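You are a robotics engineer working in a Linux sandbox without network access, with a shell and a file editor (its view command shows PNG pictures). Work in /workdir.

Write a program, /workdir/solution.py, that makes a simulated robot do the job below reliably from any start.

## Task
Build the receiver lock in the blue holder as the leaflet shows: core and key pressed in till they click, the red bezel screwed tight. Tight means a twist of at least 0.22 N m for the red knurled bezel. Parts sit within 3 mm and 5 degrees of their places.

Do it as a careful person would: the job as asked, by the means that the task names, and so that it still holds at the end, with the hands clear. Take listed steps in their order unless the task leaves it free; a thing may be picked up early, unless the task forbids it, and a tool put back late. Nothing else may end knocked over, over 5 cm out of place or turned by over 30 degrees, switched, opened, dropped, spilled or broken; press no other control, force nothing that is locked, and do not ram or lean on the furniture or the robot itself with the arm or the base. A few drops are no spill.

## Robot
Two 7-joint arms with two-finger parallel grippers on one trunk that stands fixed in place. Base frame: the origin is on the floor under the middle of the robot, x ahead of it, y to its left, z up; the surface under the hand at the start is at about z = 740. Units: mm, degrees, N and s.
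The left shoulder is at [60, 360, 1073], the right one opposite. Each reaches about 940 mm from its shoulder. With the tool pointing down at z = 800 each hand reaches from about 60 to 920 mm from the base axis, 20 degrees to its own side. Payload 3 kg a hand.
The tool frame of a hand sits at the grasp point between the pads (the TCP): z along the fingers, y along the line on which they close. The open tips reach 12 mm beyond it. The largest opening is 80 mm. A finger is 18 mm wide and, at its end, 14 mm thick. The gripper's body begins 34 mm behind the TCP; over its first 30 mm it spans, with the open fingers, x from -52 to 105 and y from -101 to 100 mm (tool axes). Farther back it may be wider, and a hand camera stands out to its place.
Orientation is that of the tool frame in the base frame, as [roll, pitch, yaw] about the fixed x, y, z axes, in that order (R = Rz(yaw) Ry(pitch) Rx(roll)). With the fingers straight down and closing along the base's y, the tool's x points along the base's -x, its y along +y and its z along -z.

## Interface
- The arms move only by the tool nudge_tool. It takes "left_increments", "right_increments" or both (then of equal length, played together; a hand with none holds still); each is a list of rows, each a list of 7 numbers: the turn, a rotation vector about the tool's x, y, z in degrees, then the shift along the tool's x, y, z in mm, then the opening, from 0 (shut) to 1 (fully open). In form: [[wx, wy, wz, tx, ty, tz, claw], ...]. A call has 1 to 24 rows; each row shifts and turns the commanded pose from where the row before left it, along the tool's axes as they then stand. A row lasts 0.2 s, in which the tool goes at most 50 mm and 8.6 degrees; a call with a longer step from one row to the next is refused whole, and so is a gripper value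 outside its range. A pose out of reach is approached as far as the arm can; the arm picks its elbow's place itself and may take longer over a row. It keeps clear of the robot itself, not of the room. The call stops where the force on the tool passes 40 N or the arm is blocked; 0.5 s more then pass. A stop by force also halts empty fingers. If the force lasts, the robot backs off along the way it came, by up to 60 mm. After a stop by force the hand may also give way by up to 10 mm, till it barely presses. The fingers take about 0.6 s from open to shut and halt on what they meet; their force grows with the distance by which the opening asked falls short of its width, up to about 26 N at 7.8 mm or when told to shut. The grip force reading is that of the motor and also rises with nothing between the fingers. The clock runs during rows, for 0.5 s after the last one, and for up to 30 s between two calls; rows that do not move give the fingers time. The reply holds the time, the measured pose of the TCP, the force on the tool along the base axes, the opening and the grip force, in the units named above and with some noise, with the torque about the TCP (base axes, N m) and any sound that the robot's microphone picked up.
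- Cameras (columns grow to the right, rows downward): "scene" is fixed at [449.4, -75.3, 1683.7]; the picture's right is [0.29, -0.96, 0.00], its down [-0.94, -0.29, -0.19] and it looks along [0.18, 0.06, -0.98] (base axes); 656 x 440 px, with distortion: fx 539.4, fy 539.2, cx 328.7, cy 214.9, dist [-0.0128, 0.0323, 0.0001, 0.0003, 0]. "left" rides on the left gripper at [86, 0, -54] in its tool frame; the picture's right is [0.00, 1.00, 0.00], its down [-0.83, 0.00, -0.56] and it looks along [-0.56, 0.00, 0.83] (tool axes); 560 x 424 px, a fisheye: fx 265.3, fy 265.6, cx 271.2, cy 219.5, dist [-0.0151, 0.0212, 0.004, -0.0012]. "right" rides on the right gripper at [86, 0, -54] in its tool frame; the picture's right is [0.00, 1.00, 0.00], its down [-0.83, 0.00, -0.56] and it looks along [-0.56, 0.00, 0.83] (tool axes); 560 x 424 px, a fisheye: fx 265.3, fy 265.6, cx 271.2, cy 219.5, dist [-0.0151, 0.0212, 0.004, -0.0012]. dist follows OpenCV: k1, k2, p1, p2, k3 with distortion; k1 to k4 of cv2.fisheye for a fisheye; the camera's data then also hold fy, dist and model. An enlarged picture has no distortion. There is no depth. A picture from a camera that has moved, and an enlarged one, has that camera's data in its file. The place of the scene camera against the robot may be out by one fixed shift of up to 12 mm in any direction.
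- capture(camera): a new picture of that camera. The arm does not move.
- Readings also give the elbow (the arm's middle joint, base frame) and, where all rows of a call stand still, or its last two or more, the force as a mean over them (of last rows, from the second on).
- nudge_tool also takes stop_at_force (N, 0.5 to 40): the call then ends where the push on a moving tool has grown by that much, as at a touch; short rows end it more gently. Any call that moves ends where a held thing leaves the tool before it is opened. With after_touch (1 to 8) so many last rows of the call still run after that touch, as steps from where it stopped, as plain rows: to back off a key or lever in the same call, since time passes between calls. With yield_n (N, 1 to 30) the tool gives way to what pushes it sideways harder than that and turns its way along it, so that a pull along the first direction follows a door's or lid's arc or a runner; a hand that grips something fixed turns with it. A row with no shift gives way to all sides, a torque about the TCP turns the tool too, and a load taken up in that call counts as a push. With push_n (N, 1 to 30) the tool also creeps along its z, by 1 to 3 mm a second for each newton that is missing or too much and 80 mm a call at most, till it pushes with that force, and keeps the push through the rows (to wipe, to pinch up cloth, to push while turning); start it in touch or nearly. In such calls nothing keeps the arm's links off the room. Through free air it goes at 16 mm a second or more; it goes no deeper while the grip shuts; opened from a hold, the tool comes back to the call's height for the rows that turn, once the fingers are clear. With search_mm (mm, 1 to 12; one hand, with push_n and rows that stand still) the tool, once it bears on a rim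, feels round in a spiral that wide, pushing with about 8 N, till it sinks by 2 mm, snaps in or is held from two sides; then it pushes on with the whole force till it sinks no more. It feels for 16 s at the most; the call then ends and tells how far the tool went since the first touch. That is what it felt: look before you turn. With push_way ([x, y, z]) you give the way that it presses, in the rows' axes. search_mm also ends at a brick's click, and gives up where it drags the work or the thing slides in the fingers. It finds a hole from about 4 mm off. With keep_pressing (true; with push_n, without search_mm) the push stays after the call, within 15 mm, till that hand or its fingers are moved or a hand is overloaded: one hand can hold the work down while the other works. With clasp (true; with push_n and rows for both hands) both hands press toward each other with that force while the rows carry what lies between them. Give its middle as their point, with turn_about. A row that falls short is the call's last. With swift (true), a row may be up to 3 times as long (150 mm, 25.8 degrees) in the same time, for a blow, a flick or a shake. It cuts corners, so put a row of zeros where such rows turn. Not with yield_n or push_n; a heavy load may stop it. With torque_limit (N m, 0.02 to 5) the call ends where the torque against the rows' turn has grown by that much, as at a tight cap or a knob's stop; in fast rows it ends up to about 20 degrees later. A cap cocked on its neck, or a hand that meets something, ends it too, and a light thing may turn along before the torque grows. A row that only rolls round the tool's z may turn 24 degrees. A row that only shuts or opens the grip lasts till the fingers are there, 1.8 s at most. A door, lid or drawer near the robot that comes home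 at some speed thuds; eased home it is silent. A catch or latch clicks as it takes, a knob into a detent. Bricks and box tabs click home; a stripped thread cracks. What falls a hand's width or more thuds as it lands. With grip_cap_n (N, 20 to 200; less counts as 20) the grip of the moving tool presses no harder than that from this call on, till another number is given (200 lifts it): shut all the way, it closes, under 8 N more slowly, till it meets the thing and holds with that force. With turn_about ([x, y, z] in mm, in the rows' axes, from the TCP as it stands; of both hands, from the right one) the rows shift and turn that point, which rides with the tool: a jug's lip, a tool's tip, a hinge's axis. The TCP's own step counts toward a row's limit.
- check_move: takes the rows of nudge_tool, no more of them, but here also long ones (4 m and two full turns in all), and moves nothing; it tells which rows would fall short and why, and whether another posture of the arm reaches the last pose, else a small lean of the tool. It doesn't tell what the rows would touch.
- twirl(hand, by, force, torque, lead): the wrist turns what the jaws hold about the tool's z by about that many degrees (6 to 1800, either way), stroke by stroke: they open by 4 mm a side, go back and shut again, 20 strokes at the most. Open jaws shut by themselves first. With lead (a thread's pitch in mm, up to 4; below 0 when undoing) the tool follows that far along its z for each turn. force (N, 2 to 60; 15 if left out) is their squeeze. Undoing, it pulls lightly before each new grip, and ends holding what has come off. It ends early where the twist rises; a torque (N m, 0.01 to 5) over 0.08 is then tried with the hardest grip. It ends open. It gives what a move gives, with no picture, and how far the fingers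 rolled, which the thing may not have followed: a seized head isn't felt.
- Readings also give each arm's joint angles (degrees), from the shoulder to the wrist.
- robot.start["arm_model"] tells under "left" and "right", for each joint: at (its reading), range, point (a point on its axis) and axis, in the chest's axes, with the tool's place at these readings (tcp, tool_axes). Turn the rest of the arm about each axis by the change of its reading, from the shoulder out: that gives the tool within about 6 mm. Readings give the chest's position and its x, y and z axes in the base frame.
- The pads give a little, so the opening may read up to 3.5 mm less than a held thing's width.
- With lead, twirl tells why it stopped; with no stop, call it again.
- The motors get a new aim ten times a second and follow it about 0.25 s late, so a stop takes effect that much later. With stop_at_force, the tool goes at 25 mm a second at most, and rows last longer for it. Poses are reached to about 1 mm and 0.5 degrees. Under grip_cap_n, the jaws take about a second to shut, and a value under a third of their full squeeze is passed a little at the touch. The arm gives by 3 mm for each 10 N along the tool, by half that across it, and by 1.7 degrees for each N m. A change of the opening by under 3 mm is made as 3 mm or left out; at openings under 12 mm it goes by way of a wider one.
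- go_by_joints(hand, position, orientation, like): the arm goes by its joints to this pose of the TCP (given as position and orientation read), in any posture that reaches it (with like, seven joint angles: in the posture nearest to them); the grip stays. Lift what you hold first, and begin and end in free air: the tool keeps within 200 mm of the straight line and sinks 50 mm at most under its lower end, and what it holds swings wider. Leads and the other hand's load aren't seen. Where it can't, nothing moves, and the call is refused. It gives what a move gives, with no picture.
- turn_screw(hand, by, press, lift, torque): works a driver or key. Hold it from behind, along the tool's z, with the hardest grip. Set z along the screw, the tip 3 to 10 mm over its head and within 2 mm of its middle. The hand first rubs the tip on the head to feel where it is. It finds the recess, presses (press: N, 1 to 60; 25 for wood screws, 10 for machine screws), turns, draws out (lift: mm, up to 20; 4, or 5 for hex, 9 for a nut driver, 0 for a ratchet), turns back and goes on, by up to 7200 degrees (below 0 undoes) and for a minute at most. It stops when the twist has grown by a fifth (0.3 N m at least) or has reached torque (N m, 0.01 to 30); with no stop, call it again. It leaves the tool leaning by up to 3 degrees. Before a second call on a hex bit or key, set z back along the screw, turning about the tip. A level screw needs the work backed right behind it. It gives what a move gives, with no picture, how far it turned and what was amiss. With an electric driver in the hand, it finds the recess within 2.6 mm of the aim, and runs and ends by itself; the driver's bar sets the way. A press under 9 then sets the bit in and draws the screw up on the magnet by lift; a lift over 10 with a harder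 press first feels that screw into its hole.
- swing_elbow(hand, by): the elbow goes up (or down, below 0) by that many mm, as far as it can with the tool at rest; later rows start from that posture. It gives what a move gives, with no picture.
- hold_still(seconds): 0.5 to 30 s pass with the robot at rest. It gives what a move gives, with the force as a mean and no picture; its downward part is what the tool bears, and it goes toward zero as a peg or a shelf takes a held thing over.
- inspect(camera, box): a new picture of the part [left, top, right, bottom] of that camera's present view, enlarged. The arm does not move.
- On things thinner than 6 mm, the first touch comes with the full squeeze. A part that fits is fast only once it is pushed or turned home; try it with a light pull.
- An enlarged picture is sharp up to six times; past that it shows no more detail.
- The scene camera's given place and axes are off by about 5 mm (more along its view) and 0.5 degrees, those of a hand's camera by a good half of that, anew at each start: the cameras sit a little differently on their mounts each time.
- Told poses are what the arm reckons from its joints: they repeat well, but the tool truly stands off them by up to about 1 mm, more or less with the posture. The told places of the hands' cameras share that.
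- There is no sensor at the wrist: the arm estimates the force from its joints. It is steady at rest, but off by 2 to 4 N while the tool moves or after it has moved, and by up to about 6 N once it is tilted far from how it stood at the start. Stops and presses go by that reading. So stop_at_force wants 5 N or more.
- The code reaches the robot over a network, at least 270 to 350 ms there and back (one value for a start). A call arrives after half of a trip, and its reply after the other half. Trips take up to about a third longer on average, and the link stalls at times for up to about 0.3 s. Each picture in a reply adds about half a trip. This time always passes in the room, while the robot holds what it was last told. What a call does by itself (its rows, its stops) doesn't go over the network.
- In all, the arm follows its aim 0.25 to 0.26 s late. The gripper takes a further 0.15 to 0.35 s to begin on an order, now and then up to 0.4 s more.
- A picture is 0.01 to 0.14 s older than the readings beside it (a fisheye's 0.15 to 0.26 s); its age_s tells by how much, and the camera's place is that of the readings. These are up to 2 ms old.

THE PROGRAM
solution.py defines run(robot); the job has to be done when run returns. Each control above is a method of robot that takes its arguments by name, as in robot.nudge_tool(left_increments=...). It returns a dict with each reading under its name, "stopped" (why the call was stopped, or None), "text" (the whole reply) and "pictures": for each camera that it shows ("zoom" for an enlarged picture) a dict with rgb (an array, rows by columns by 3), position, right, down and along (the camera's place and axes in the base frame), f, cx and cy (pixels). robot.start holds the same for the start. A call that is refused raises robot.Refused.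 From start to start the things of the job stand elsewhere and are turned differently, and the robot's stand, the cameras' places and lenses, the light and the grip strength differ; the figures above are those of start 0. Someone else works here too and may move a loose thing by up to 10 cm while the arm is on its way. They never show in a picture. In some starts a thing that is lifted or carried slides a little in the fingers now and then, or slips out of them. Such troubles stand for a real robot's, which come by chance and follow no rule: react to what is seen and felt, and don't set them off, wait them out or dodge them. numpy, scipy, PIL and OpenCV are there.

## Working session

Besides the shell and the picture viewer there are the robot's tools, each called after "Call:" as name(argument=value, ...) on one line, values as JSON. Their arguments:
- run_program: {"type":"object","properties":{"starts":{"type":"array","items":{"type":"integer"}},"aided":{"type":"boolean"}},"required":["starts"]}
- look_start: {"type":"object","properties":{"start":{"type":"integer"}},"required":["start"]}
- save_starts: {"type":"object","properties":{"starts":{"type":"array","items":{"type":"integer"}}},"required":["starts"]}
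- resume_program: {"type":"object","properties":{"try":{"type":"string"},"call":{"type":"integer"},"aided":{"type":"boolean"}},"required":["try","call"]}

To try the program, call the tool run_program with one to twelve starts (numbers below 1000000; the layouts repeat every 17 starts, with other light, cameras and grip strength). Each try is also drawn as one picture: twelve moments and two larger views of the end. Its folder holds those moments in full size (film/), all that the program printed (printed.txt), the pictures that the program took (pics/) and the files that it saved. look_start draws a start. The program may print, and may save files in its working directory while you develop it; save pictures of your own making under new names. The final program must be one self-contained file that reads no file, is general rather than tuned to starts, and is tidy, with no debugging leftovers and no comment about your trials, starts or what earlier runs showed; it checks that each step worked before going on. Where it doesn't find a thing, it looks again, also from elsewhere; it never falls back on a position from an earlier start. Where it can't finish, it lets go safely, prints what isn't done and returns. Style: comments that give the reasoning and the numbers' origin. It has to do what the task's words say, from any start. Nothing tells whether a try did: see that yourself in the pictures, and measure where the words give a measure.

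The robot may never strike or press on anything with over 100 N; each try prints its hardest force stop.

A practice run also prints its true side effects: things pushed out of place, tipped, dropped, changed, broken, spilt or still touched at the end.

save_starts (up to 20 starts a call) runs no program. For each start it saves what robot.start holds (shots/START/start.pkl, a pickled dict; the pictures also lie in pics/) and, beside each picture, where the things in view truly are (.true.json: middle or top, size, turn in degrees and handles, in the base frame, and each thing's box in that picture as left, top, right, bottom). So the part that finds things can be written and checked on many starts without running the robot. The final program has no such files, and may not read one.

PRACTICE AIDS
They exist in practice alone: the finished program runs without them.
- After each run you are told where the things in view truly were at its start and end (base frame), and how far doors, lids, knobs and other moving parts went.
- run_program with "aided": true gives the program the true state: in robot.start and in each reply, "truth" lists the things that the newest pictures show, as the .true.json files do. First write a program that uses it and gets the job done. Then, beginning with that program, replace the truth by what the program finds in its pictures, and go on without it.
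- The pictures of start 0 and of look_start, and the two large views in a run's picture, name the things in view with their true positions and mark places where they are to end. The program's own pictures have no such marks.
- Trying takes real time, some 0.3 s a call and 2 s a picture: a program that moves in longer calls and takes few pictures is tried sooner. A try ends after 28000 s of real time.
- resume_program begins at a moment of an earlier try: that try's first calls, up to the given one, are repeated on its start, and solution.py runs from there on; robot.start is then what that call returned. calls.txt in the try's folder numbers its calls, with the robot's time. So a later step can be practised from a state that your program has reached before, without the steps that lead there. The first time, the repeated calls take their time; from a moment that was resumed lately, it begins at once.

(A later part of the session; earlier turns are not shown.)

View /tmp/m120.png

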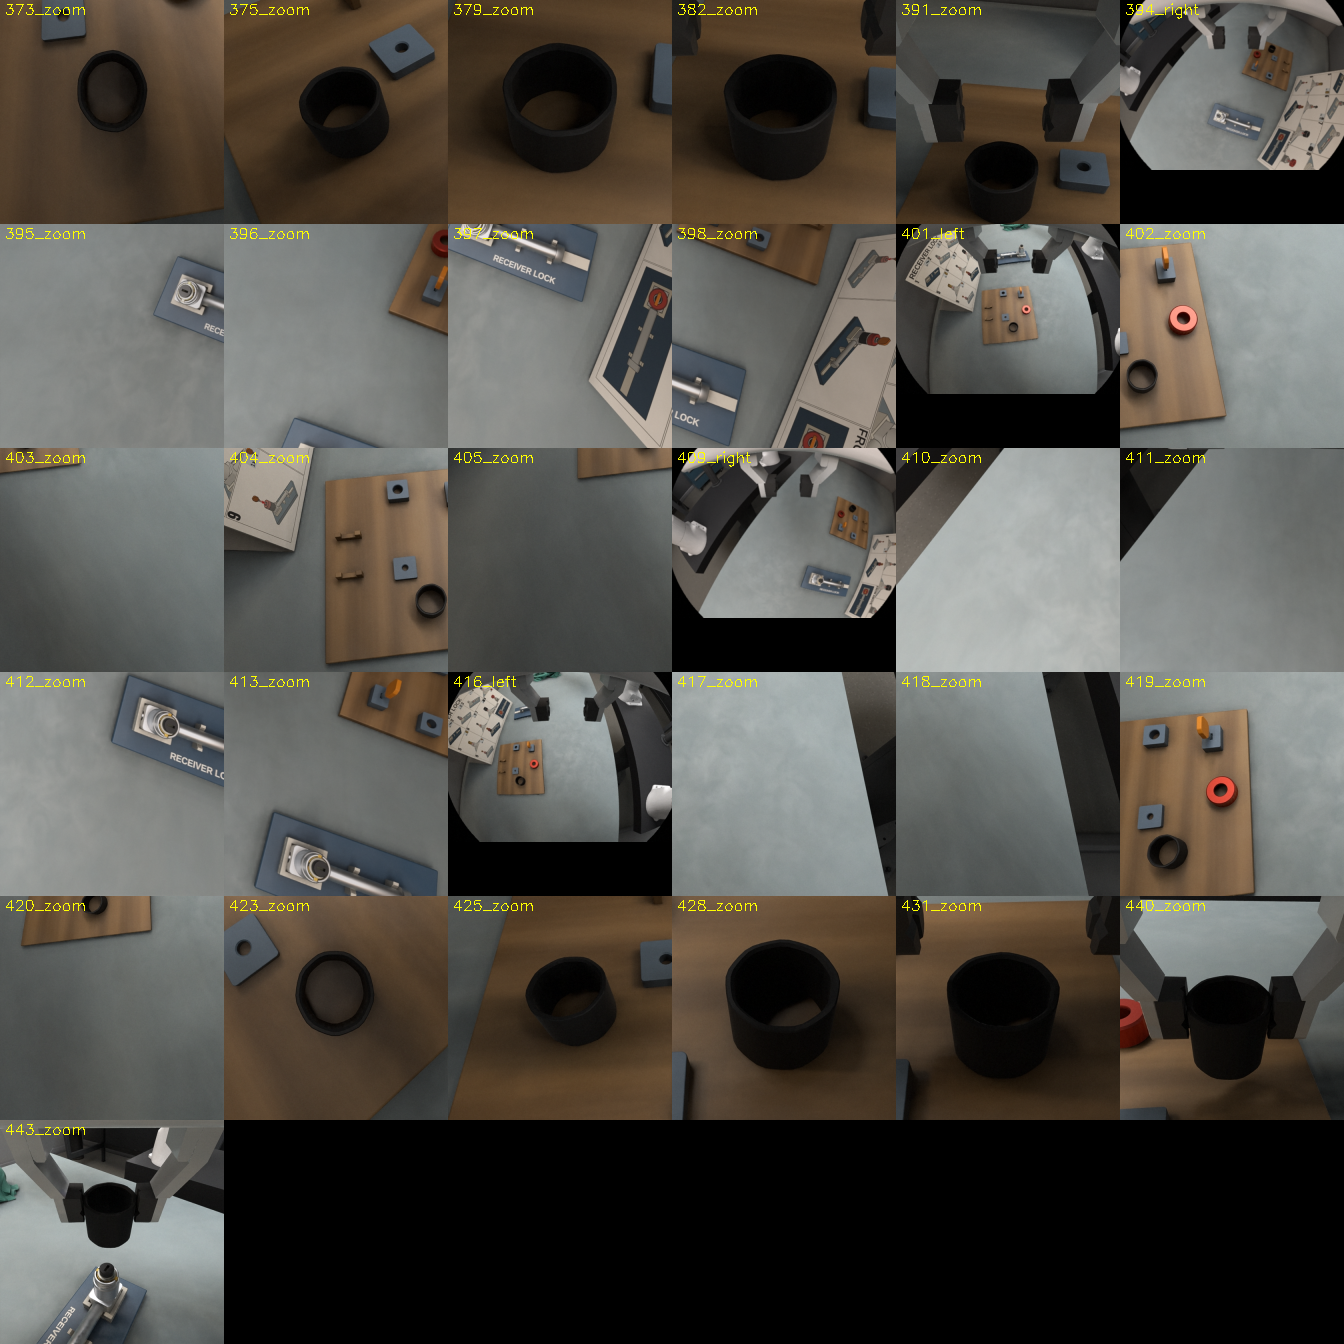

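Call:
run_program(starts=[126,127,128,129,130,131,132,133,134,135])

```text
start 126: the program ran to its end; ended at 1120 s after 515 calls; force stops 0; side effects: none; picture: runs/045_start126/film.png
truly, at the start (base frame, mm): blue lock holder middle [605.0, -240.0, 756.0], turned 44.0 degrees; chrome lock shell middle [737.0, 287.0, 755.0], turned -173.0 degrees; long steel pin middle [748.0, 117.0, 765.0], turned -2.0 degrees; dark plunger middle [580.0, 182.0, 759.0], turned 148.0 degrees; brass barrel middle [728.0, -2.0, 762.0], turned 5.0 degrees; rubber boot middle [600.0, -10.0, 759.0], turned 51.0 degrees; black faced core middle [681.0, 214.0, 758.0], turned 4.0 degrees; red knurled bezel middle [642.0, 87.0, 756.0], turned -74.0 degrees; orange key middle [601.0, 45.0, 775.0], turned -94.0 degrees; receiver parts board middle [670.0, 115.0, 752.0], turned -94.0 degrees; receiver lock leaflet middle [911.0, -131.0, 873.0], turned -89.0 degrees
truly, at the end (base frame, mm): blue lock holder middle [605.0, -240.0, 756.0], turned 44.0 degrees; chrome lock shell middle [563.0, -279.0, 790.0], turned 45.0 degrees; long steel pin middle [601.0, -243.0, 771.0], turned -46.0 degrees; brass barrel middle [564.0, -280.0, 807.0], turned 43.0 degrees; rubber boot middle [564.0, -279.0, 797.0], turned 76.0 degrees; black faced core middle [564.0, -280.0, 814.0], turned 43.0 degrees; red knurled bezel middle [563.0, -279.0, 817.0], turned -164.0 degrees; orange key middle [564.0, -279.0, 833.0], turned -134.0 degrees; green t-shirt middle [613.0, -697.0, 781.0], its own corners (two of the hem, then the upper outer ends) [[744.0, -698.0, 743.0], [597.0, -721.0, 742.0], [710.0, -592.0, 741.0], [698.0, -763.0, 741.0]], the middle of its top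 edge [483.0, -671.0, 748.0], 13% lying open
barrel: stopped in row 4 (right hand): the held thing left the tool; the commanded pose is now the measured one
The lock is built.

start 127: the program ran to its end; ended at 650 s after 308 calls; force stops 0; side effects: none; picture: runs/045_start127/film.png
truly, at the start (base frame, mm): blue lock holder middle [606.0, -201.0, 756.0], turned -73.0 degrees; chrome lock shell middle [744.0, 163.0, 779.0], turned -21.0 degrees; long steel pin middle [743.0, 62.0, 765.0], turned 1.0 degrees; dark plunger middle [767.0, -106.0, 750.0], turned -125.0 degrees; brass barrel middle [608.0, 208.0, 750.0], turned -1.0 degrees; rubber boot middle [668.0, 144.0, 762.0], turned -117.0 degrees; black faced core middle [699.0, -58.0, 757.0], turned -95.0 degrees; red knurled bezel middle [604.0, 62.0, 756.0], turned -14.0 degrees; orange key middle [601.0, -20.0, 775.0], turned -90.0 degrees; receiver parts board middle [665.0, 55.0, 752.0], turned -90.0 degrees
truly, at the end (base frame, mm): blue lock holder middle [606.0, -201.0, 756.0], turned -73.0 degrees; chrome lock shell middle [589.0, -145.0, 790.0], turned -73.0 degrees; long steel pin middle [605.0, -196.0, 771.0], turned -163.0 degrees; brass barrel middle [590.0, -145.0, 807.0], turned 106.0 degrees; rubber boot middle [668.0, 144.0, 762.0], turned -117.0 degrees; black faced core middle [680.0, 19.0, 757.0], turned -73.0 degrees; red knurled bezel middle [604.0, 62.0, 756.0], turned -14.0 degrees; orange key middle [601.0, -20.0, 775.0], turned -90.0 degrees; green t-shirt middle [613.0, -747.0, 781.0], its own corners (two of the hem, then the upper outer ends) [[744.0, -748.0, 743.0], [597.0, -771.0, 742.0], [710.0, -642.0, 741.0], [698.0, -813.0, 741.0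]], the middle of its top edge [483.0, -721.0, 748.0], 13% lying open
shell: stopped in row 5 (left hand): the held thing left the tool; the commanded pose is now the measured one
core: stopped (left hand): the held thing left the tool; the commanded pose is now the measured one
core: the right camera can't be brought there
core: the right camera can't be brought there
core: the right camera can't be brought there
core: the right camera can't be brought there
core: the right camera can't be brought there
core: the right camera can't be brought there
core: the right camera can't be brought there
core: the right camera can't be brought there
core: the right camera can't be brought there
core: the right camera can't be brought there
core: the right camera can't be brought there
core: the right camera can't be brought there
core: the right camera can't be brought there
Not built in: core, boot, bezel, key

start 128: the program ran to its end; ended at 1089 s after 501 calls; force stops 0; side effects: none; picture: runs/045_start128/film.png
truly, at the start (base frame, mm): blue lock holder middle [658.0, -65.0, 756.0], turned 16.0 degrees; chrome lock shell middle [665.0, 353.0, 779.0], turned 61.0 degrees; long steel pin middle [743.0, 262.0, 765.0], turned 1.0 degrees; dark plunger middle [773.0, 152.0, 759.0], turned 84.0 degrees; brass barrel middle [557.0, 209.0, 762.0], turned -88.0 degrees; rubber boot middle [713.0, 144.0, 762.0], turned 173.0 degrees; black faced core middle [636.0, 251.0, 758.0], turned 62.0 degrees; red knurled bezel middle [591.0, 124.0, 753.0], turned 162.0 degrees; orange key middle [601.0, 180.0, 775.0], turned -90.0 degrees; receiver parts board middle [665.0, 255.0, 752.0], turned -90.0 degrees
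truly, at the end (base frame, mm): blue lock holder middle [658.0, -65.0, 756.0], turned 16.0 degrees; chrome lock shell middle [602.0, -80.0, 790.0], turned 17.0 degrees; long steel pin middle [653.0, -66.0, 771.0], turned -74.0 degrees; dark plunger middle [603.0, -80.0, 784.0], turned 58.0 degrees; brass barrel middle [603.0, -81.0, 807.0], turned -165.0 degrees; rubber boot middle [602.0, -80.0, 797.0], turned 153.0 degrees; black faced core middle [603.0, -81.0, 814.0], turned -165.0 degrees; red knurled bezel middle [602.0, -80.0, 817.0], turned 133.0 degrees; orange key middle [603.0, -80.0, 833.0], turned -162.0 degrees; green t-shirt middle [613.0, -547.0, 781.0], its own corners (two of the hem, then the upper outer ends) [[744.0, -548.0, 743.0], [597.0, -571.0, 742.0], [709.0, -442.0, 741.0], [698.0, -614.0, 741.0]], the middle of its top edge [482.0, -521.0, 748.0], 13% lying open; receiver parts board middle [665.0, 255.0, 752.0], turned -90.0 degrees
shell: stopped in row 7 (left hand): the held thing left the tool; the commanded pose is now the measured one
pin: stopped in row 8 (left hand): the held thing left the tool; the commanded pose is now the measured one
pin: stopped in row 7 (left hand): the held thing left the tool; the commanded pose is now the measured one
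The lock is built.

start 129: the program ran to its end; ended at 1064 s after 468 calls; force stops 0; side effects: none; picture: runs/045_start129/film.png
truly, at the start (base frame, mm): blue lock holder middle [732.0, -123.0, 756.0], turned -50.0 degrees; chrome lock shell middle [851.0, 274.0, 779.0], turned -158.0 degrees; long steel pin middle [843.0, 162.0, 765.0], turned 1.0 degrees; dark plunger middle [733.0, 131.0, 759.0], turned 160.0 degrees; brass barrel middle [732.0, 66.0, 762.0], turned 85.0 degrees; rubber boot middle [709.0, 250.0, 762.0], turned 39.0 degrees; black faced core middle [662.0, 178.0, 758.0], turned 9.0 degrees; red knurled bezel middle [822.0, 42.0, 756.0], turned -171.0 degrees; orange key middle [701.0, 80.0, 775.0], turned -90.0 degrees; receiver parts board middle [765.0, 155.0, 752.0], turned -90.0 degrees
truly, at the end (base frame, mm): blue lock holder middle [732.0, -123.0, 756.0], turned -50.0 degrees; chrome lock shell middle [695.0, -79.0, 790.0], turned 131.0 degrees; long steel pin middle [729.0, -120.0, 771.0], turned -142.0 degrees; dark plunger middle [695.0, -79.0, 784.0], turned 136.0 degrees; brass barrel middle [695.0, -79.0, 807.0], turned 129.0 degrees; rubber boot middle [695.0, -79.0, 797.0], turned 18.0 degrees; black faced core middle [695.0, -79.0, 814.0], turned 130.0 degrees; red knurled bezel middle [695.0, -79.0, 817.0], turned 123.0 degrees; orange key middle [696.0, -80.0, 833.0], turned -49.0 degrees; green t-shirt middle [713.0, -647.0, 781.0], its own corners (two of the hem, then the upper outer ends) [[844.0, -648.0, 743.0], [697.0, -671.0, 742.0], [810.0, -542.0, 741.0], [798.0, -713.0, 741.0]], the middle of its top edge [583.0, -621.0, 748.0], 13% lying open
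The lock is built.

start 130: the program ran to its end; ended at 1261 s after 574 calls; force stops 0; side effects: none; picture: runs/045_start130/film.png
truly, at the start (base frame, mm): blue lock holder middle [711.0, -180.0, 756.0], turned 131.0 degrees; chrome lock shell middle [807.0, -33.0, 775.0], turned -65.0 degrees; long steel pin middle [793.0, 112.0, 765.0], turned 3.0 degrees; dark plunger middle [743.0, 162.0, 759.0], turned -153.0 degrees; brass barrel middle [703.0, 224.0, 762.0], turned -177.0 degrees; rubber boot middle [659.0, 217.0, 762.0], turned 82.0 degrees; black faced core middle [717.0, 44.0, 758.0], turned -25.0 degrees; red knurled bezel middle [668.0, 125.0, 756.0], turned 94.0 degrees; orange key middle [651.0, 30.0, 775.0], turned -90.0 degrees; receiver parts board middle [715.0, 105.0, 752.0], turned -90.0 degrees
truly, at the end (base frame, mm): blue lock holder middle [711.0, -180.0, 756.0], turned 131.0 degrees; chrome lock shell middle [749.0, -223.0, 790.0], turned -48.0 degrees; long steel pin middle [714.0, -183.0, 771.0], turned 41.0 degrees; dark plunger middle [749.0, -223.0, 784.0], turned -3.0 degrees; brass barrel middle [749.0, -223.0, 807.0], turned 130.0 degrees; rubber boot middle [749.0, -223.0, 797.0], turned 35.0 degrees; black faced core middle [749.0, -223.0, 814.0], turned 131.0 degrees; red knurled bezel middle [749.0, -223.0, 817.0], turned -5.0 degrees; orange key middle [748.0, -223.0, 833.0], turned -47.0 degrees; green t-shirt middle [663.0, -697.0, 781.0], its own corners (two of the hem, then the upper outer ends) [[794.0, -698.0, 743.0], [647.0, -721.0, 742.0], [759.0, -592.0, 741.0], [748.0, -764.0, 741.0]], the middle of its top edge [532.0, -671.0, 748.0], 13% lying open
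plunger: the plunger isn't as it was
plunger: the plunger isn't where it was
The lock is built.

start 131: the program ran to its end; ended at 1149 s after 526 calls; force stops 0; side effects: none; picture: runs/045_start131/film.png
truly, at the start (base frame, mm): blue lock holder middle [625.0, -143.0, 756.0], turned -36.0 degrees; chrome lock shell middle [568.0, 257.0, 779.0], turned -138.0 degrees; long steel pin middle [743.0, 212.0, 765.0], turned 1.0 degrees; dark plunger middle [707.0, 211.0, 759.0], turned -104.0 degrees; brass barrel middle [694.0, 350.0, 750.0], turned 14.0 degrees; rubber boot middle [603.0, 335.0, 759.0], turned 116.0 degrees; black faced core middle [659.0, 185.0, 758.0], turned -74.0 degrees; red knurled bezel middle [600.0, 200.0, 756.0], turned -90.0 degrees; orange key middle [601.0, 130.0, 775.0], turned -90.0 degrees; receiver parts board middle [665.0, 205.0, 752.0], turned -90.0 degrees; receiver lock leaflet middle [909.0, 17.0, 873.0], turned -88.0 degrees
truly, at the end (base frame, mm): blue lock holder middle [625.0, -143.0, 756.0], turned -36.0 degrees; chrome lock shell middle [579.0, -109.0, 790.0], turned 145.0 degrees; long steel pin middle [621.0, -141.0, 771.0], turned 54.0 degrees; dark plunger middle [579.0, -110.0, 784.0], turned -12.0 degrees; brass barrel middle [578.0, -110.0, 807.0], turned -37.0 degrees; rubber boot middle [578.0, -110.0, 797.0], turned 33.0 degrees; black faced core middle [578.0, -110.0, 814.0], turned 144.0 degrees; red knurled bezel middle [579.0, -109.0, 817.0], turned -141.0 degrees; orange key middle [579.0, -110.0, 833.0], turned -36.0 degrees; green t-shirt middle [613.0, -597.0, 781.0], its own corners (two of the hem, then the upper outer ends) [[744.0, -598.0, 743.0],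 [597.0, -621.0, 742.0], [709.0, -492.0, 741.0], [698.0, -664.0, 741.0]], the middle of its top edge [482.0, -571.0, 748.0], 13% lying open
plunger: the plunger isn't as it was
plunger: the plunger isn't where it was
The lock is built.

start 132: the program ran to its end; ended at 1071 s after 473 calls; force stops 0; side effects: none; picture: runs/045_start132/film.png
truly, at the start (base frame, mm): blue lock holder middle [662.0, -140.0, 756.0], turned -179.0 degrees; chrome lock shell middle [683.0, 221.0, 779.0], turned 106.0 degrees; long steel pin middle [735.0, 165.0, 765.0], turned 7.0 degrees; dark plunger middle [733.0, 258.0, 759.0], turned 161.0 degrees; brass barrel middle [709.0, 42.0, 762.0], turned -35.0 degrees; rubber boot middle [603.0, 250.0, 762.0], turned 49.0 degrees; black faced core middle [645.0, 52.0, 758.0], turned -165.0 degrees; red knurled bezel middle [586.0, 125.0, 756.0], turned 12.0 degrees; orange key middle [602.0, 71.0, 775.0], turned -85.0 degrees; receiver parts board middle [658.0, 151.0, 752.0], turned -85.0 degrees; receiver lock leaflet middle [914.0, -5.0, 873.0], turned -88.0 degrees
truly, at the end (base frame, mm): blue lock holder middle [662.0, -140.0, 756.0], turned -179.0 degrees; chrome lock shell middle [720.0, -138.0, 790.0], turned -179.0 degrees; long steel pin middle [667.0, -140.0, 771.0], turned -90.0 degrees; dark plunger middle [720.0, -138.0, 784.0], turned 83.0 degrees; brass barrel middle [720.0, -138.0, 807.0], turned 0.0 degrees; rubber boot middle [720.0, -139.0, 797.0], turned -7.0 degrees; black faced core middle [720.0, -138.0, 814.0], turned 180.0 degrees; red knurled bezel middle [720.0, -138.0, 817.0], turned -49.0 degrees; orange key middle [721.0, -138.0, 832.0], turned -178.0 degrees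; green t-shirt middle [613.0, -647.0, 781.0], its own corners (two of the hem, then the upper outer ends) [[744.0, -648.0, 743.0], [597.0, -671.0, 742.0], [710.0, -542.0, 741.0], [698.0, -713.0, 741.0]], the middle of its top edge [483.0, -621.0, 748.0], 13% lying open
The lock is built.

start 133: the program ran to its end; ended at 1172 s after 553 calls; force stops 0; side effects: none; picture: runs/045_start133/film.png
truly, at the start (base frame, mm): blue lock holder middle [781.0, -32.0, 756.0], turned 96.0 degrees; chrome lock shell middle [782.0, 335.0, 779.0], turned -90.0 degrees; long steel pin middle [850.0, 262.0, 765.0], turned 1.0 degrees; dark plunger middle [865.0, 142.0, 759.0], turned 161.0 degrees; brass barrel middle [690.0, 137.0, 762.0], turned -140.0 degrees; rubber boot middle [730.0, 387.0, 758.0], turned 32.0 degrees; black faced core middle [744.0, 161.0, 758.0], turned -63.0 degrees; red knurled bezel middle [686.0, 278.0, 756.0], turned 50.0 degrees; orange key middle [708.0, 180.0, 775.0], turned -90.0 degrees; receiver parts board middle [772.0, 255.0, 752.0], turned -90.0 degrees; green t-shirt middle [713.0, -547.0, 781.0], its own corners (two of the hem, then the upper outer ends) [[844.0, -548.0, 743.0], [697.0, -571.0, 742.0], [810.0, -442.0, 741.0], [798.0, -613.0, 741.0]], the middle of its top edge [583.0, -521.0, 748.0], 13% lying open
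truly, at the end (base frame, mm): blue lock holder middle [781.0, -32.0, 756.0], turned 96.0 degrees; chrome lock shell middle [787.0, -89.0, 790.0], turned -83.0 degrees; long steel pin middle [781.0, -36.0, 771.0], turned 6.0 degrees; dark plunger middle [788.0, -89.0, 784.0], turned 130.0 degrees; brass barrel middle [787.0, -89.0, 807.0], turned -84.0 degrees; rubber boot middle [788.0, -89.0, 797.0], turned -23.0 degrees; black faced core middle [787.0, -89.0, 814.0], turned 98.0 degrees; red knurled bezel middle [787.0, -89.0, 817.0], turned -53.0 degrees; orange key middle [787.0, -90.0, 833.0], turned -81.0 degrees; green t-shirt middle [713.0, -547.0, 781.0], its own corners (two of the hem, then the upper outer ends) [[844.0, -548.0, 743.0], [697.0, -571.0, 742.0], [810.0, -442.0, 741.0], [798.0, -613.0, 741.0]], the middle of its top edge [583.0, -521.0, 748.0], 13% lying open
The lock is built.

start 134: the program ran to its end; ended at 1326 s after 606 calls; force stops 0; side effects: none; picture: runs/045_start134/film.png
truly, at the start (base frame, mm): blue lock holder middle [613.0, -129.0, 756.0], turned 78.0 degrees; chrome lock shell middle [694.0, 110.0, 779.0], turned 79.0 degrees; long steel pin middle [743.0, 162.0, 765.0], turned 3.0 degrees; dark plunger middle [675.0, 220.0, 759.0], turned 31.0 degrees; brass barrel middle [608.0, 290.0, 750.0], turned -3.0 degrees; rubber boot middle [543.0, 212.0, 758.0], turned -1.0 degrees; black faced core middle [646.0, 63.0, 758.0], turned 48.0 degrees; red knurled bezel middle [583.0, 128.0, 756.0], turned -157.0 degrees; orange key middle [601.0, 80.0, 775.0], turned -90.0 degrees; receiver parts board middle [665.0, 155.0, 752.0], turned -90.0 degrees; receiver lock leaflet middle [918.0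, -48.0, 873.0], turned -91.0 degrees
truly, at the end (base frame, mm): blue lock holder middle [613.0, -129.0, 756.0], turned 78.0 degrees; chrome lock shell middle [601.0, -185.0, 790.0], turned 78.0 degrees; long steel pin middle [612.0, -134.0, 771.0], turned -12.0 degrees; brass barrel middle [601.0, -185.0, 807.0], turned -104.0 degrees; rubber boot middle [601.0, -185.0, 797.0], turned -62.0 degrees; black faced core middle [601.0, -185.0, 814.0], turned -104.0 degrees; red knurled bezel middle [601.0, -185.0, 817.0], turned 140.0 degrees; orange key middle [602.0, -185.0, 832.0], turned -102.0 degrees; green t-shirt middle [613.0, -647.0, 781.0], its own corners (two of the hem, then the upper outer ends) [[744.0, -648.0, 743.0], [597.0, -671.0, 742.0], [709.0, -542.0, 741.0], [698.0, -714.0, 741.0]], the middle of its top edge [482.0, -621.0, 748.0], 13% lying open
pin: stopped (left hand): the held thing left the tool; the commanded pose is now the measured one
pin: stopped in row 7 (left hand): the held thing left the tool; the commanded pose is now the measured one
barrel: stopped (left hand): the held thing left the tool; the commanded pose is now the measured one
core: stopped (right hand): the held thing left the tool; the commanded pose is now the measured one
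core: the core isn't where it was
The lock is built.

start 135: the program ran to its end; ended at 953 s after 443 calls; force stops 0; side effects: none; picture: runs/045_start135/film.png
truly, at the start (base frame, mm): blue lock holder middle [681.0, -28.0, 756.0], turned -140.0 degrees; chrome lock shell middle [696.0, 371.0, 779.0], turned 89.0 degrees; long steel pin middle [793.0, 270.0, 765.0], turned 5.0 degrees; dark plunger middle [679.0, 143.0, 759.0], turned 98.0 degrees; brass barrel middle [632.0, 405.0, 750.0], turned -174.0 degrees; rubber boot middle [690.0, 230.0, 762.0], turned -46.0 degrees; black faced core middle [651.0, 116.0, 748.0], turned -47.0 degrees; red knurled bezel middle [790.0, 167.0, 756.0], turned -127.0 degrees; orange key middle [657.0, 179.0, 775.0], turned -86.0 degrees; receiver parts board middle [715.0, 258.0, 752.0], turned -86.0 degrees
truly, at the end (base frame, mm): blue lock holder middle [681.0, -28.0, 756.0], turned -140.0 degrees; chrome lock shell middle [725.0, 9.0, 790.0], turned 41.0 degrees; long steel pin middle [684.0, -25.0, 771.0], turned -52.0 degrees; dark plunger middle [725.0, 9.0, 784.0], turned 98.0 degrees; brass barrel middle [725.0, 9.0, 807.0], turned 40.0 degrees; rubber boot middle [725.0, 9.0, 797.0], turned -65.0 degrees; black faced core middle [725.0, 9.0, 814.0], turned -140.0 degrees; red knurled bezel middle [725.0, 9.0, 817.0], turned 173.0 degrees; orange key middle [725.0, 8.0, 833.0], turned -138.0 degrees; green t-shirt middle [663.0, -547.0, 781.0], its own corners (two of the hem, then the upper outer ends) [[794.0, -548.0, 743.0], [647.0, -571.0, 742.0], [759.0, -442.0, 741.0], [748.0, -614.0, 741.0]], the middle of its top edge [532.0, -521.0, 748.0], 13% lying open
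The lock is built.
```

```bash
cd /workdir; tail -22 runs/045_start127/calls.txt; sed -n 1641,1938p solution.py
```

```text
287 584.5 s go_by_joints
288 587.8 s go_by_joints
289 588.2 s capture
290 588.8 s inspect
291 589.3 s inspect
292 589.8 s inspect
293 590.4 s inspect
294 602.7 s go_by_joints
295 605.2 s nudge_tool
296 605.5 s capture
297 606.1 s inspect
298 606.7 s inspect
299 607.2 s inspect
300 607.7 s inspect
301 610.5 s nudge_tool
302 614.0 s nudge_tool
303 614.4 s capture
304 614.9 s inspect
305 615.5 s inspect
306 616.0 s inspect
307 616.5 s inspect
308 650.1 s nudge_tool
# Keeping track of where things are
# ----------------------------------------------------------------------------

# Where the right and the left camera look in a survey; each takes in a square of 480 mm.
STATIONS = [((690, -170), (700, 230)), ((520, -200), (520, 200)), ((760, -60), (740, 380))]
UNSEEN = (Shape([block(820, 1100, -300, 300, 0, 270)], spacing=6), shift(z=TABLE_Z))
LEVEL = (0.2, 0.2, 3)  # how far, in degrees, a thing that stands on the table may be out


def middle_of(thing):
    return apply(thing[1], thing[0].middle)


def gap_between(thing, other):
    return clearance(thing[1], thing[0].skin[::9], [other], limit=50)[0]


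def slipped(fit):
    """The fitted pose as the arm would reckon it in the posture of the last view."""
    return shift(*fit.slips[-1]) @ fit.pose


class Scene:
    """The arms, and what their cameras have shown."""

    def __init__(self, robot):
        # Till the leaflet has been found, the far side of the table is kept clear of.
        self.world, readings = {"table": TABLE, "leaflet": UNSEEN}, dict(robot.start)
        self.arms = [Arm(robot, side, self.world, readings) for side in ("right", "left")]
        self.arms[0].other, self.arms[1].other = self.arms[1], self.arms[0]
        # For each part that was let go in the lock: its pose in the frame of the shell, or for the
        # pin, which lies on the rests, in that of the holder.
        self.built = {}
        self.examined = set()  # loose parts whose poses were seen from close by
        self.doubtful = set()  # parts whose outlines showed only faintly then
        self.stale = True  # whether things may lie elsewhere than is known
        self.mistakes = []  # names and places of parts that weren't there at a closer look
        self.troubles = 0  # after each, things are looked at from somewhere else

    def things(self, *but):
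        return [thing for name, thing in self.world.items() if name not in but]

    def bearing(self):
        return turn(Z, (0, 35, -35)[self.troubles % 3])[:3, 0]

    # -- the lock as far as it is built

    def home(self, part):
        """The part's pose in the finished lock."""
        if part.name in ("shell", "pin"):
            return self.world["holder"][1] @ SHELL_SEAT @ part.seat
        # Lugs and blade go by the notches as they stand, which have 3 degrees of play.
        guide = self.built.get({"core": "barrel", "key": "core"}.get(part.name), np.eye(4))
        return self.world["shell"][1] @ part.seat @ turn(Z, heading(guide[:3, 0]))

    def seat(self, part):
        """Where the part is to be let down."""
        return self.home(part) @ shift(z=PIN_STROKE if part.name == "pin" else 0)

    def put_in(self, part, pose):
        self.world[part.name] = (part.shape, pose)
        base = self.world["holder" if part.name == "pin" else "shell"][1]
        self.built[part.name] = inverse(base) @ pose

    def put_lock(self, shell):
        for name, pose in self.built.items():
            base = self.world["holder"][1] if name == "pin" else shell
            self.world[name] = (self.world[name][0], base @ pose)

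    def put_holder(self, pose):
        """The lock goes along with the holder, square to it and as far off the middle as it was."""
        old, self.world["holder"] = self.world.get("holder"), (HOLDER, pose)
        if self.built:
            play = inverse(old[1] @ SHELL_SEAT) @ self.world["shell"][1]
            self.put_lock(pose @ SHELL_SEAT @ shift(*np.clip(play[:2, 3], -0.7, 0.7)))

    def load(self, base, *but):
        """The shapes and poses of the parts that are built in, in the frame of the base."""
        return [(self.world[name][0], inverse(self.world[base][1]) @ self.world[name][1])
                for name in self.built if name not in ("plunger", *but)]

    def see_lock(self, views, but=None):
        """Measure where the holder is, and then the lock, which has play in it."""
        old, screens = self.world["holder"][1], [self.world[but]] if but else []
        old = shift(*old[:2, 3], TABLE_Z) @ turn(Z, heading(old[:3, 0]))
        self.put_holder(old)
        group = Group([(HOLDER, np.eye(4)), *self.load("holder", but)])
        options = dict(trust=(LEVEL, (3, 3, 1.5)), screens=screens)
        fit = best_fit(group, around(old, old, 4), views, finest=0.4, **options)
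        last = fit_shape(group, slipped(fit), views[-1:], 0.6, 0.4, **options)
        if fit.share < 0.28 or last.share < 0.22:
            raise Moved("the holder isn't where it was")
        self.put_holder(slipped(fit))
        if self.load("holder", but):
            old = self.world["shell"][1]
            screens += [self.world[name] for name in ("holder", "pin") if name in self.world]
            fit = best_fit(Group(self.load("shell", "pin", but)), around(old, old, 1), views, 1,
                           trust=((0.3, 0.3, 2), (1, 1, 0.5)), screens=screens)
            self.put_lock(slipped(fit))

    def review(self, arm, part):
        """Measure the pose of a part that was let go in the lock, without taking it for built."""
        slant = 18 if part.name in ("pin", "plunger") else 42  # the plunger lies deep in the bore
        sight = math.tan(math.radians(slant)) * self.bearing() - Z
        middle = apply(self.seat(part) @ shift(z=-15 * (part.name == "pin")), part.shape.middle)
        arm.other.park()
        arm.face(middle, 130 + part.shape.radius, sight)
        view = arm.photograph(middle, max(45, part.shape.radius + 25))
        self.see_lock([view], part.name)
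        home, lean = self.home(part), 6 if part.name == "boot" else 1
        options = dict(trust=((lean, lean, 8), (0.6, 0.6, 3)), axes=home[:3, :3], slip=0.05,
                       screens=self.things("table", "leaflet", part.name))
        top = PIN_STROKE + 6 if part.name == "pin" else part.mouth + 2
        fits = [fit_shape(part.shape, home @ shift(z=z), [view], 2, **options)
                for z in np.arange(0, top, 2.5)]
        fit = max(fits, key=lambda fit: fit.share * min(fit.length, 30))
        fit = best_roll(part.shape, fit_shape(part.shape, fit.pose, [view], 1.2, **options), [view],
                        **options)
        del self.built[part.name]
        if fit.share < 0.36:  # it is askew or has fallen off, and will be examined as a loose part
            raise Trouble(f"the {part.name} doesn't show in the lock")
        self.world[part.name] = (part.shape, fit.pose)
        self.examined.add(part.name)
        if part.name == "bezel":
            self.see_keyway(view)

    def see_keyway(self, view):
        """Measure, to about a degree, how the core is turned; its keyway shows in the bezel."""
        options = dict(trust=((0.5, 0.5, 8), (0.6, 0.6, 1)), slip=0.05,
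                       screens=self.things("table", "leaflet", "core"))
        starts = [self.world["core"][1] @ turn(Z, roll) for roll in (-6, -2, 2, 6)]
        fit = best_fit(CORE, starts, [view], 0.8, **options)
        fit = fit_shape(CORE, fit.pose, [view], 0.6, **options)
        askew = heading((inverse(self.world["holder"][1]) @ fit.pose)[:3, 0])
        if fit.share > 0.35:
            self.built["core"] = shift(*self.built["core"][:3, 3]) @ turn(Z, askew)

    # -- loose things

    def overview(self, arm, point, distance):
        """A wide picture and four enlarged ones of a square of 480 mm around the point."""
        point = point + 50 * (self.bearing() - X)
        arm.other.park()
        arm.face(point, distance, span=25)
        views = [arm.capture()] + [arm.photograph(point + (*offset, 0), 135)
                                   for offset in product((-105, 105), repeat=2)]
        for view in views:
            view.grey = np.median([tile.rgb[::8, ::8] for tile in views[1:]], axis=(0, 1, 2))
            view.screens += arm.outline()[3:]
        return views

    def survey(self, part):
        """Look over the table from high above, from more places till the part and holder show."""
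        for arm in self.arms:  # with the part in hand, only the holder is wanted
            if arm.held and self.find_holder(
                    self.overview(arm, middle_of(self.world["holder"]), 330)):
                return
        wide, tiles = [], []
        for stations, least in zip(STATIONS, (0.2, 0.2, 0.1)):  # at last, faint hopes count too
            for arm, station in zip(self.arms, stations):
                views = self.overview(arm, np.array([*station, TABLE_Z]), 430)
                wide, tiles = wide + views[:1], tiles + views[1:]
            self.find_furniture(wide + tiles)
            if self.find_holder(wide + tiles) and self.find_parts(tiles, part, least):
                return
        raise Moved(f"the holder or the {part.name} is nowhere to be seen")

    def find_furniture(self, views):
        leaflet = find_fixture(LEAFLET, views)
        if leaflet.share > 0.18:
            self.world["leaflet"] = (LEAFLET, leaflet.pose)
        board = find_fixture(BOARD, views, [self.world["leaflet"]])
        if board.share > 0.3:
            self.world["board"] = (BOARD, board.pose)

    def find_holder(self, views):
        """Returns whether the holder was found."""
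        holder = find_fixture(HOLDER, views, [self.world["leaflet"]], self.load("holder"))
        if holder.share < 0.27:
            return False
        self.put_holder(holder.pose)
        return True

    def hints(self, part):
        """Likely poses of a loose part: where it was last seen, and its place on the board."""
        poses = [self.world[part.name][1]] if part.name in self.world else []
        if part.shape is BOOT and "core" in self.built:  # or cocked on the shell's shoulder
            poses += [self.home(part) @ turn(Z, bearing) @ shift(15, 0, 26) @ turn(Y, -12)
                      @ shift(-15) for bearing in range(0, 360, 60)]
        return poses + [self.world["board"][1] @ pose for pose in BOARD_PLACES.get(part.name, ())
                        if "board" in self.world]

    def find_parts(self, tiles, wanted, least):
        """Find the loose parts; returns whether the wanted one is accounted for."""
        loose = [part for part in PARTS if part.name not in self.built
                 and all(arm.part is not part for arm in self.arms)]
        finder = Finder(tiles, self.things("table", *(part.name for part in loose)),
                        self.mistakes)
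        found = finder.find({part: self.hints(part) for part in loose}, least)
        for part in loose:
            if part.name in found:
                self.world[part.name] = (part.shape, found[part.name])
        self.examined.clear()
        return wanted not in loose or wanted.name in found

    def examine(self, part):
        """Look at a loose part from close by, from above and aslant."""
        middle, axis = middle_of(self.world[part.name]), self.world[part.name][1][:3, 2]
        arm = self.arms[int(middle[1] > 0)]
        arm.other.park()
        views, sights = [], (-Z, 0.75 * self.bearing() - Z)
        if part.shape is PIN:  # it mirrors the table; only from the side its shadow sets it off
            sights = [side * np.cross(axis, Z) + 0.3 * (self.bearing() - X) - Z
                      for side in (-0.7, 0.7)]
        for sight in sights:
            arm.face(middle, 150 + part.shape.radius, sight)
            views.append(arm.photograph(middle, part.shape.radius + 20))
        self.locate(part, views)

    def locate(self, part, views):
        """Find a loose part's pose in close views, and that of the fixtures next to it."""
        shape, pose = self.world[part.name]
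        middle = apply(pose, shape.middle)
        for name in ("board", "leaflet"):
            if name in self.world and gap_between((shape, pose), self.world[name]) < 20:
                fit = fit_shape(*self.world[name], views, reach=5, finest=0.6,
                                trust=((0.1, 0.1, 0.5), 3), screens=[(shape, pose)])
                if fit.share > 0.4 and fit.length > 40:
                    self.world[name] = (self.world[name][0], fit.pose)
        ground, screens = self.things(*(p.name for p in PARTS)), self.things("table", part.name)
        poses = [hint for hint in self.hints(part)
                 if math.dist(apply(hint, shape.middle), middle) < 30]
        # The pin is seen from farther off than the others, where a pixel is 0.4 mm.
        options = dict(screens=screens, finest=0.6 if shape is PIN else 0.25)
        for view in views:  # one view leaves the distance open; the part rests on something
            guesses = guess_poses(shape, view, middle, max(12, shape.radius / 3), 3)
            fits = [fit_shape(shape, guess, [view], 3, 1, screens=screens).pose
                    for guess in (pose, *guesses)]
            poses += guesses + [settle(shape, rough, view.eye, ground)
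                                for rough in fits + [lay(part, fit) for fit in fits]]
            poses += [settle(shape, rough, view.eye, [TABLE, *screens])  # on another part
                      for rough in fits]
        fit = best_fit(shape, poses, views, **options)
        for step in (6, 3):  # on round metal, a gleam's borders may have been taken for the outline
            laid = settle(shape, lay(part, fit.pose), middle + 300 * Z, ground)
            fit = best_fit(shape, [fit.pose, *around(laid, np.eye(4), step)], views, **options)
        level = unit(np.cross(Z, fit.pose[:3, 2]))
        tilted = [about(apply(fit.pose, shape.middle), turn(level, a)) @ fit.pose for a in (-4, 4)]
        fit = best_fit(shape, around(fit.pose, views[-1].pose, 2) + tilted, views, 1.5, **options)
        fit = best_roll(shape, fit, views, **options)
        # A fit that is sunk into a fixture has taken a piece of that for the part.
        if fit.share < 0.27 or clearance(fit.pose, shape.skin[::7], ground, limit=1)[0] < -4:
            self.mistakes.append((part.name, middle))
            raise Moved(f"the {part.name} isn't where it was")
        if shape is BOOT and fit.pose[2, 2] < 0:  # its ends are alike
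            fit.pose = fit.pose @ about(shape.middle, turn(X, 180))
        self.world[part.name] = (shape, fit.pose)
        self.examined.add(part.name)
        (self.doubtful.add if fit.share < 0.42 else self.doubtful.discard)(part.name)

    def see_again(self, part, views):
        """The pose of a loose part, as pictures taken on the way to it show it."""
        shape, pose = self.world[part.name]
        options = dict(trust=(3, 2.5), slip=0.2, screens=self.things("table", part.name))
        fit = best_fit(shape, around(pose, views[-1].pose, 2.5), views, 2, **options)
        fit = best_roll(shape, fit, views, **options)
        last = fit_shape(shape, slipped(fit), views[-1:], 0.5, **options)
        if last.share < (0.2 if shape is PIN else 0.3):
            raise Trouble(f"the {part.name} isn't as it was")
        self.world[part.name] = (shape, slipped(fit))
        return slipped(fit)

    def see_held(self, arm, part, view=None):
        """Measure how the part sits in the fingers, where it may have slid or swung."""
        shape, old = arm.held
        view = view or arm.photograph(apply(arm.pose @ old, shape.middle), shape.radius + 12)
        if not shape.period:  # round parts are kept square to the pads
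            old = old @ turn(Z, heading(old[1, :3]) - 90)
        down = unit(-view.tool[2, :3] * [1, 0, 1])
        slides = [shift(*(way * down)) for way in range(4, 30, 4)]
        trust = (1.5, 6, 6), (1.5, 0.3, 2)  # the pads leave it free only along their faces
        if shape is BOOT:  # squeezed, it looks smaller, which a free fit would take for farther
            trust = 1, 0.1 + 2 * np.abs(down)
        else:
            slides += [shift(x=x) for x in (-8, -4, 4, 8)] + [shift(z=-4), shift(z=4)]
            slides += [turn(Y, swing) for swing in (-36, -24, -12, 12, 24, 36)]
        options = dict(slip=0.05, trust=trust, axes=view.tool[:3, :3])
        fit, slid = (best_fit(shape, [view.tool @ slide @ old for slide in starts], [view], 2.5,
                              **options) for starts in ([np.eye(4)], slides))
        # A pose that shows less outline, like a blade seen end on, finds its share too easily.
        if slid.share * np.clip(slid.length / max(fit.length, 1), 0.8, 1) > fit.share + 0.05:
            fit = slid
        fit = best_roll(shape, fit, [view], **options)  # a pad on a lug may have turned it
        if not arm.is_gripping or fit.share < (0.17 if shape in (PIN, BOOT) else 0.25):
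            raise Trouble(f"the {part.name} doesn't show in the fingers")
        arm.held = (part.shape, inverse(view.tool) @ fit.pose)
```

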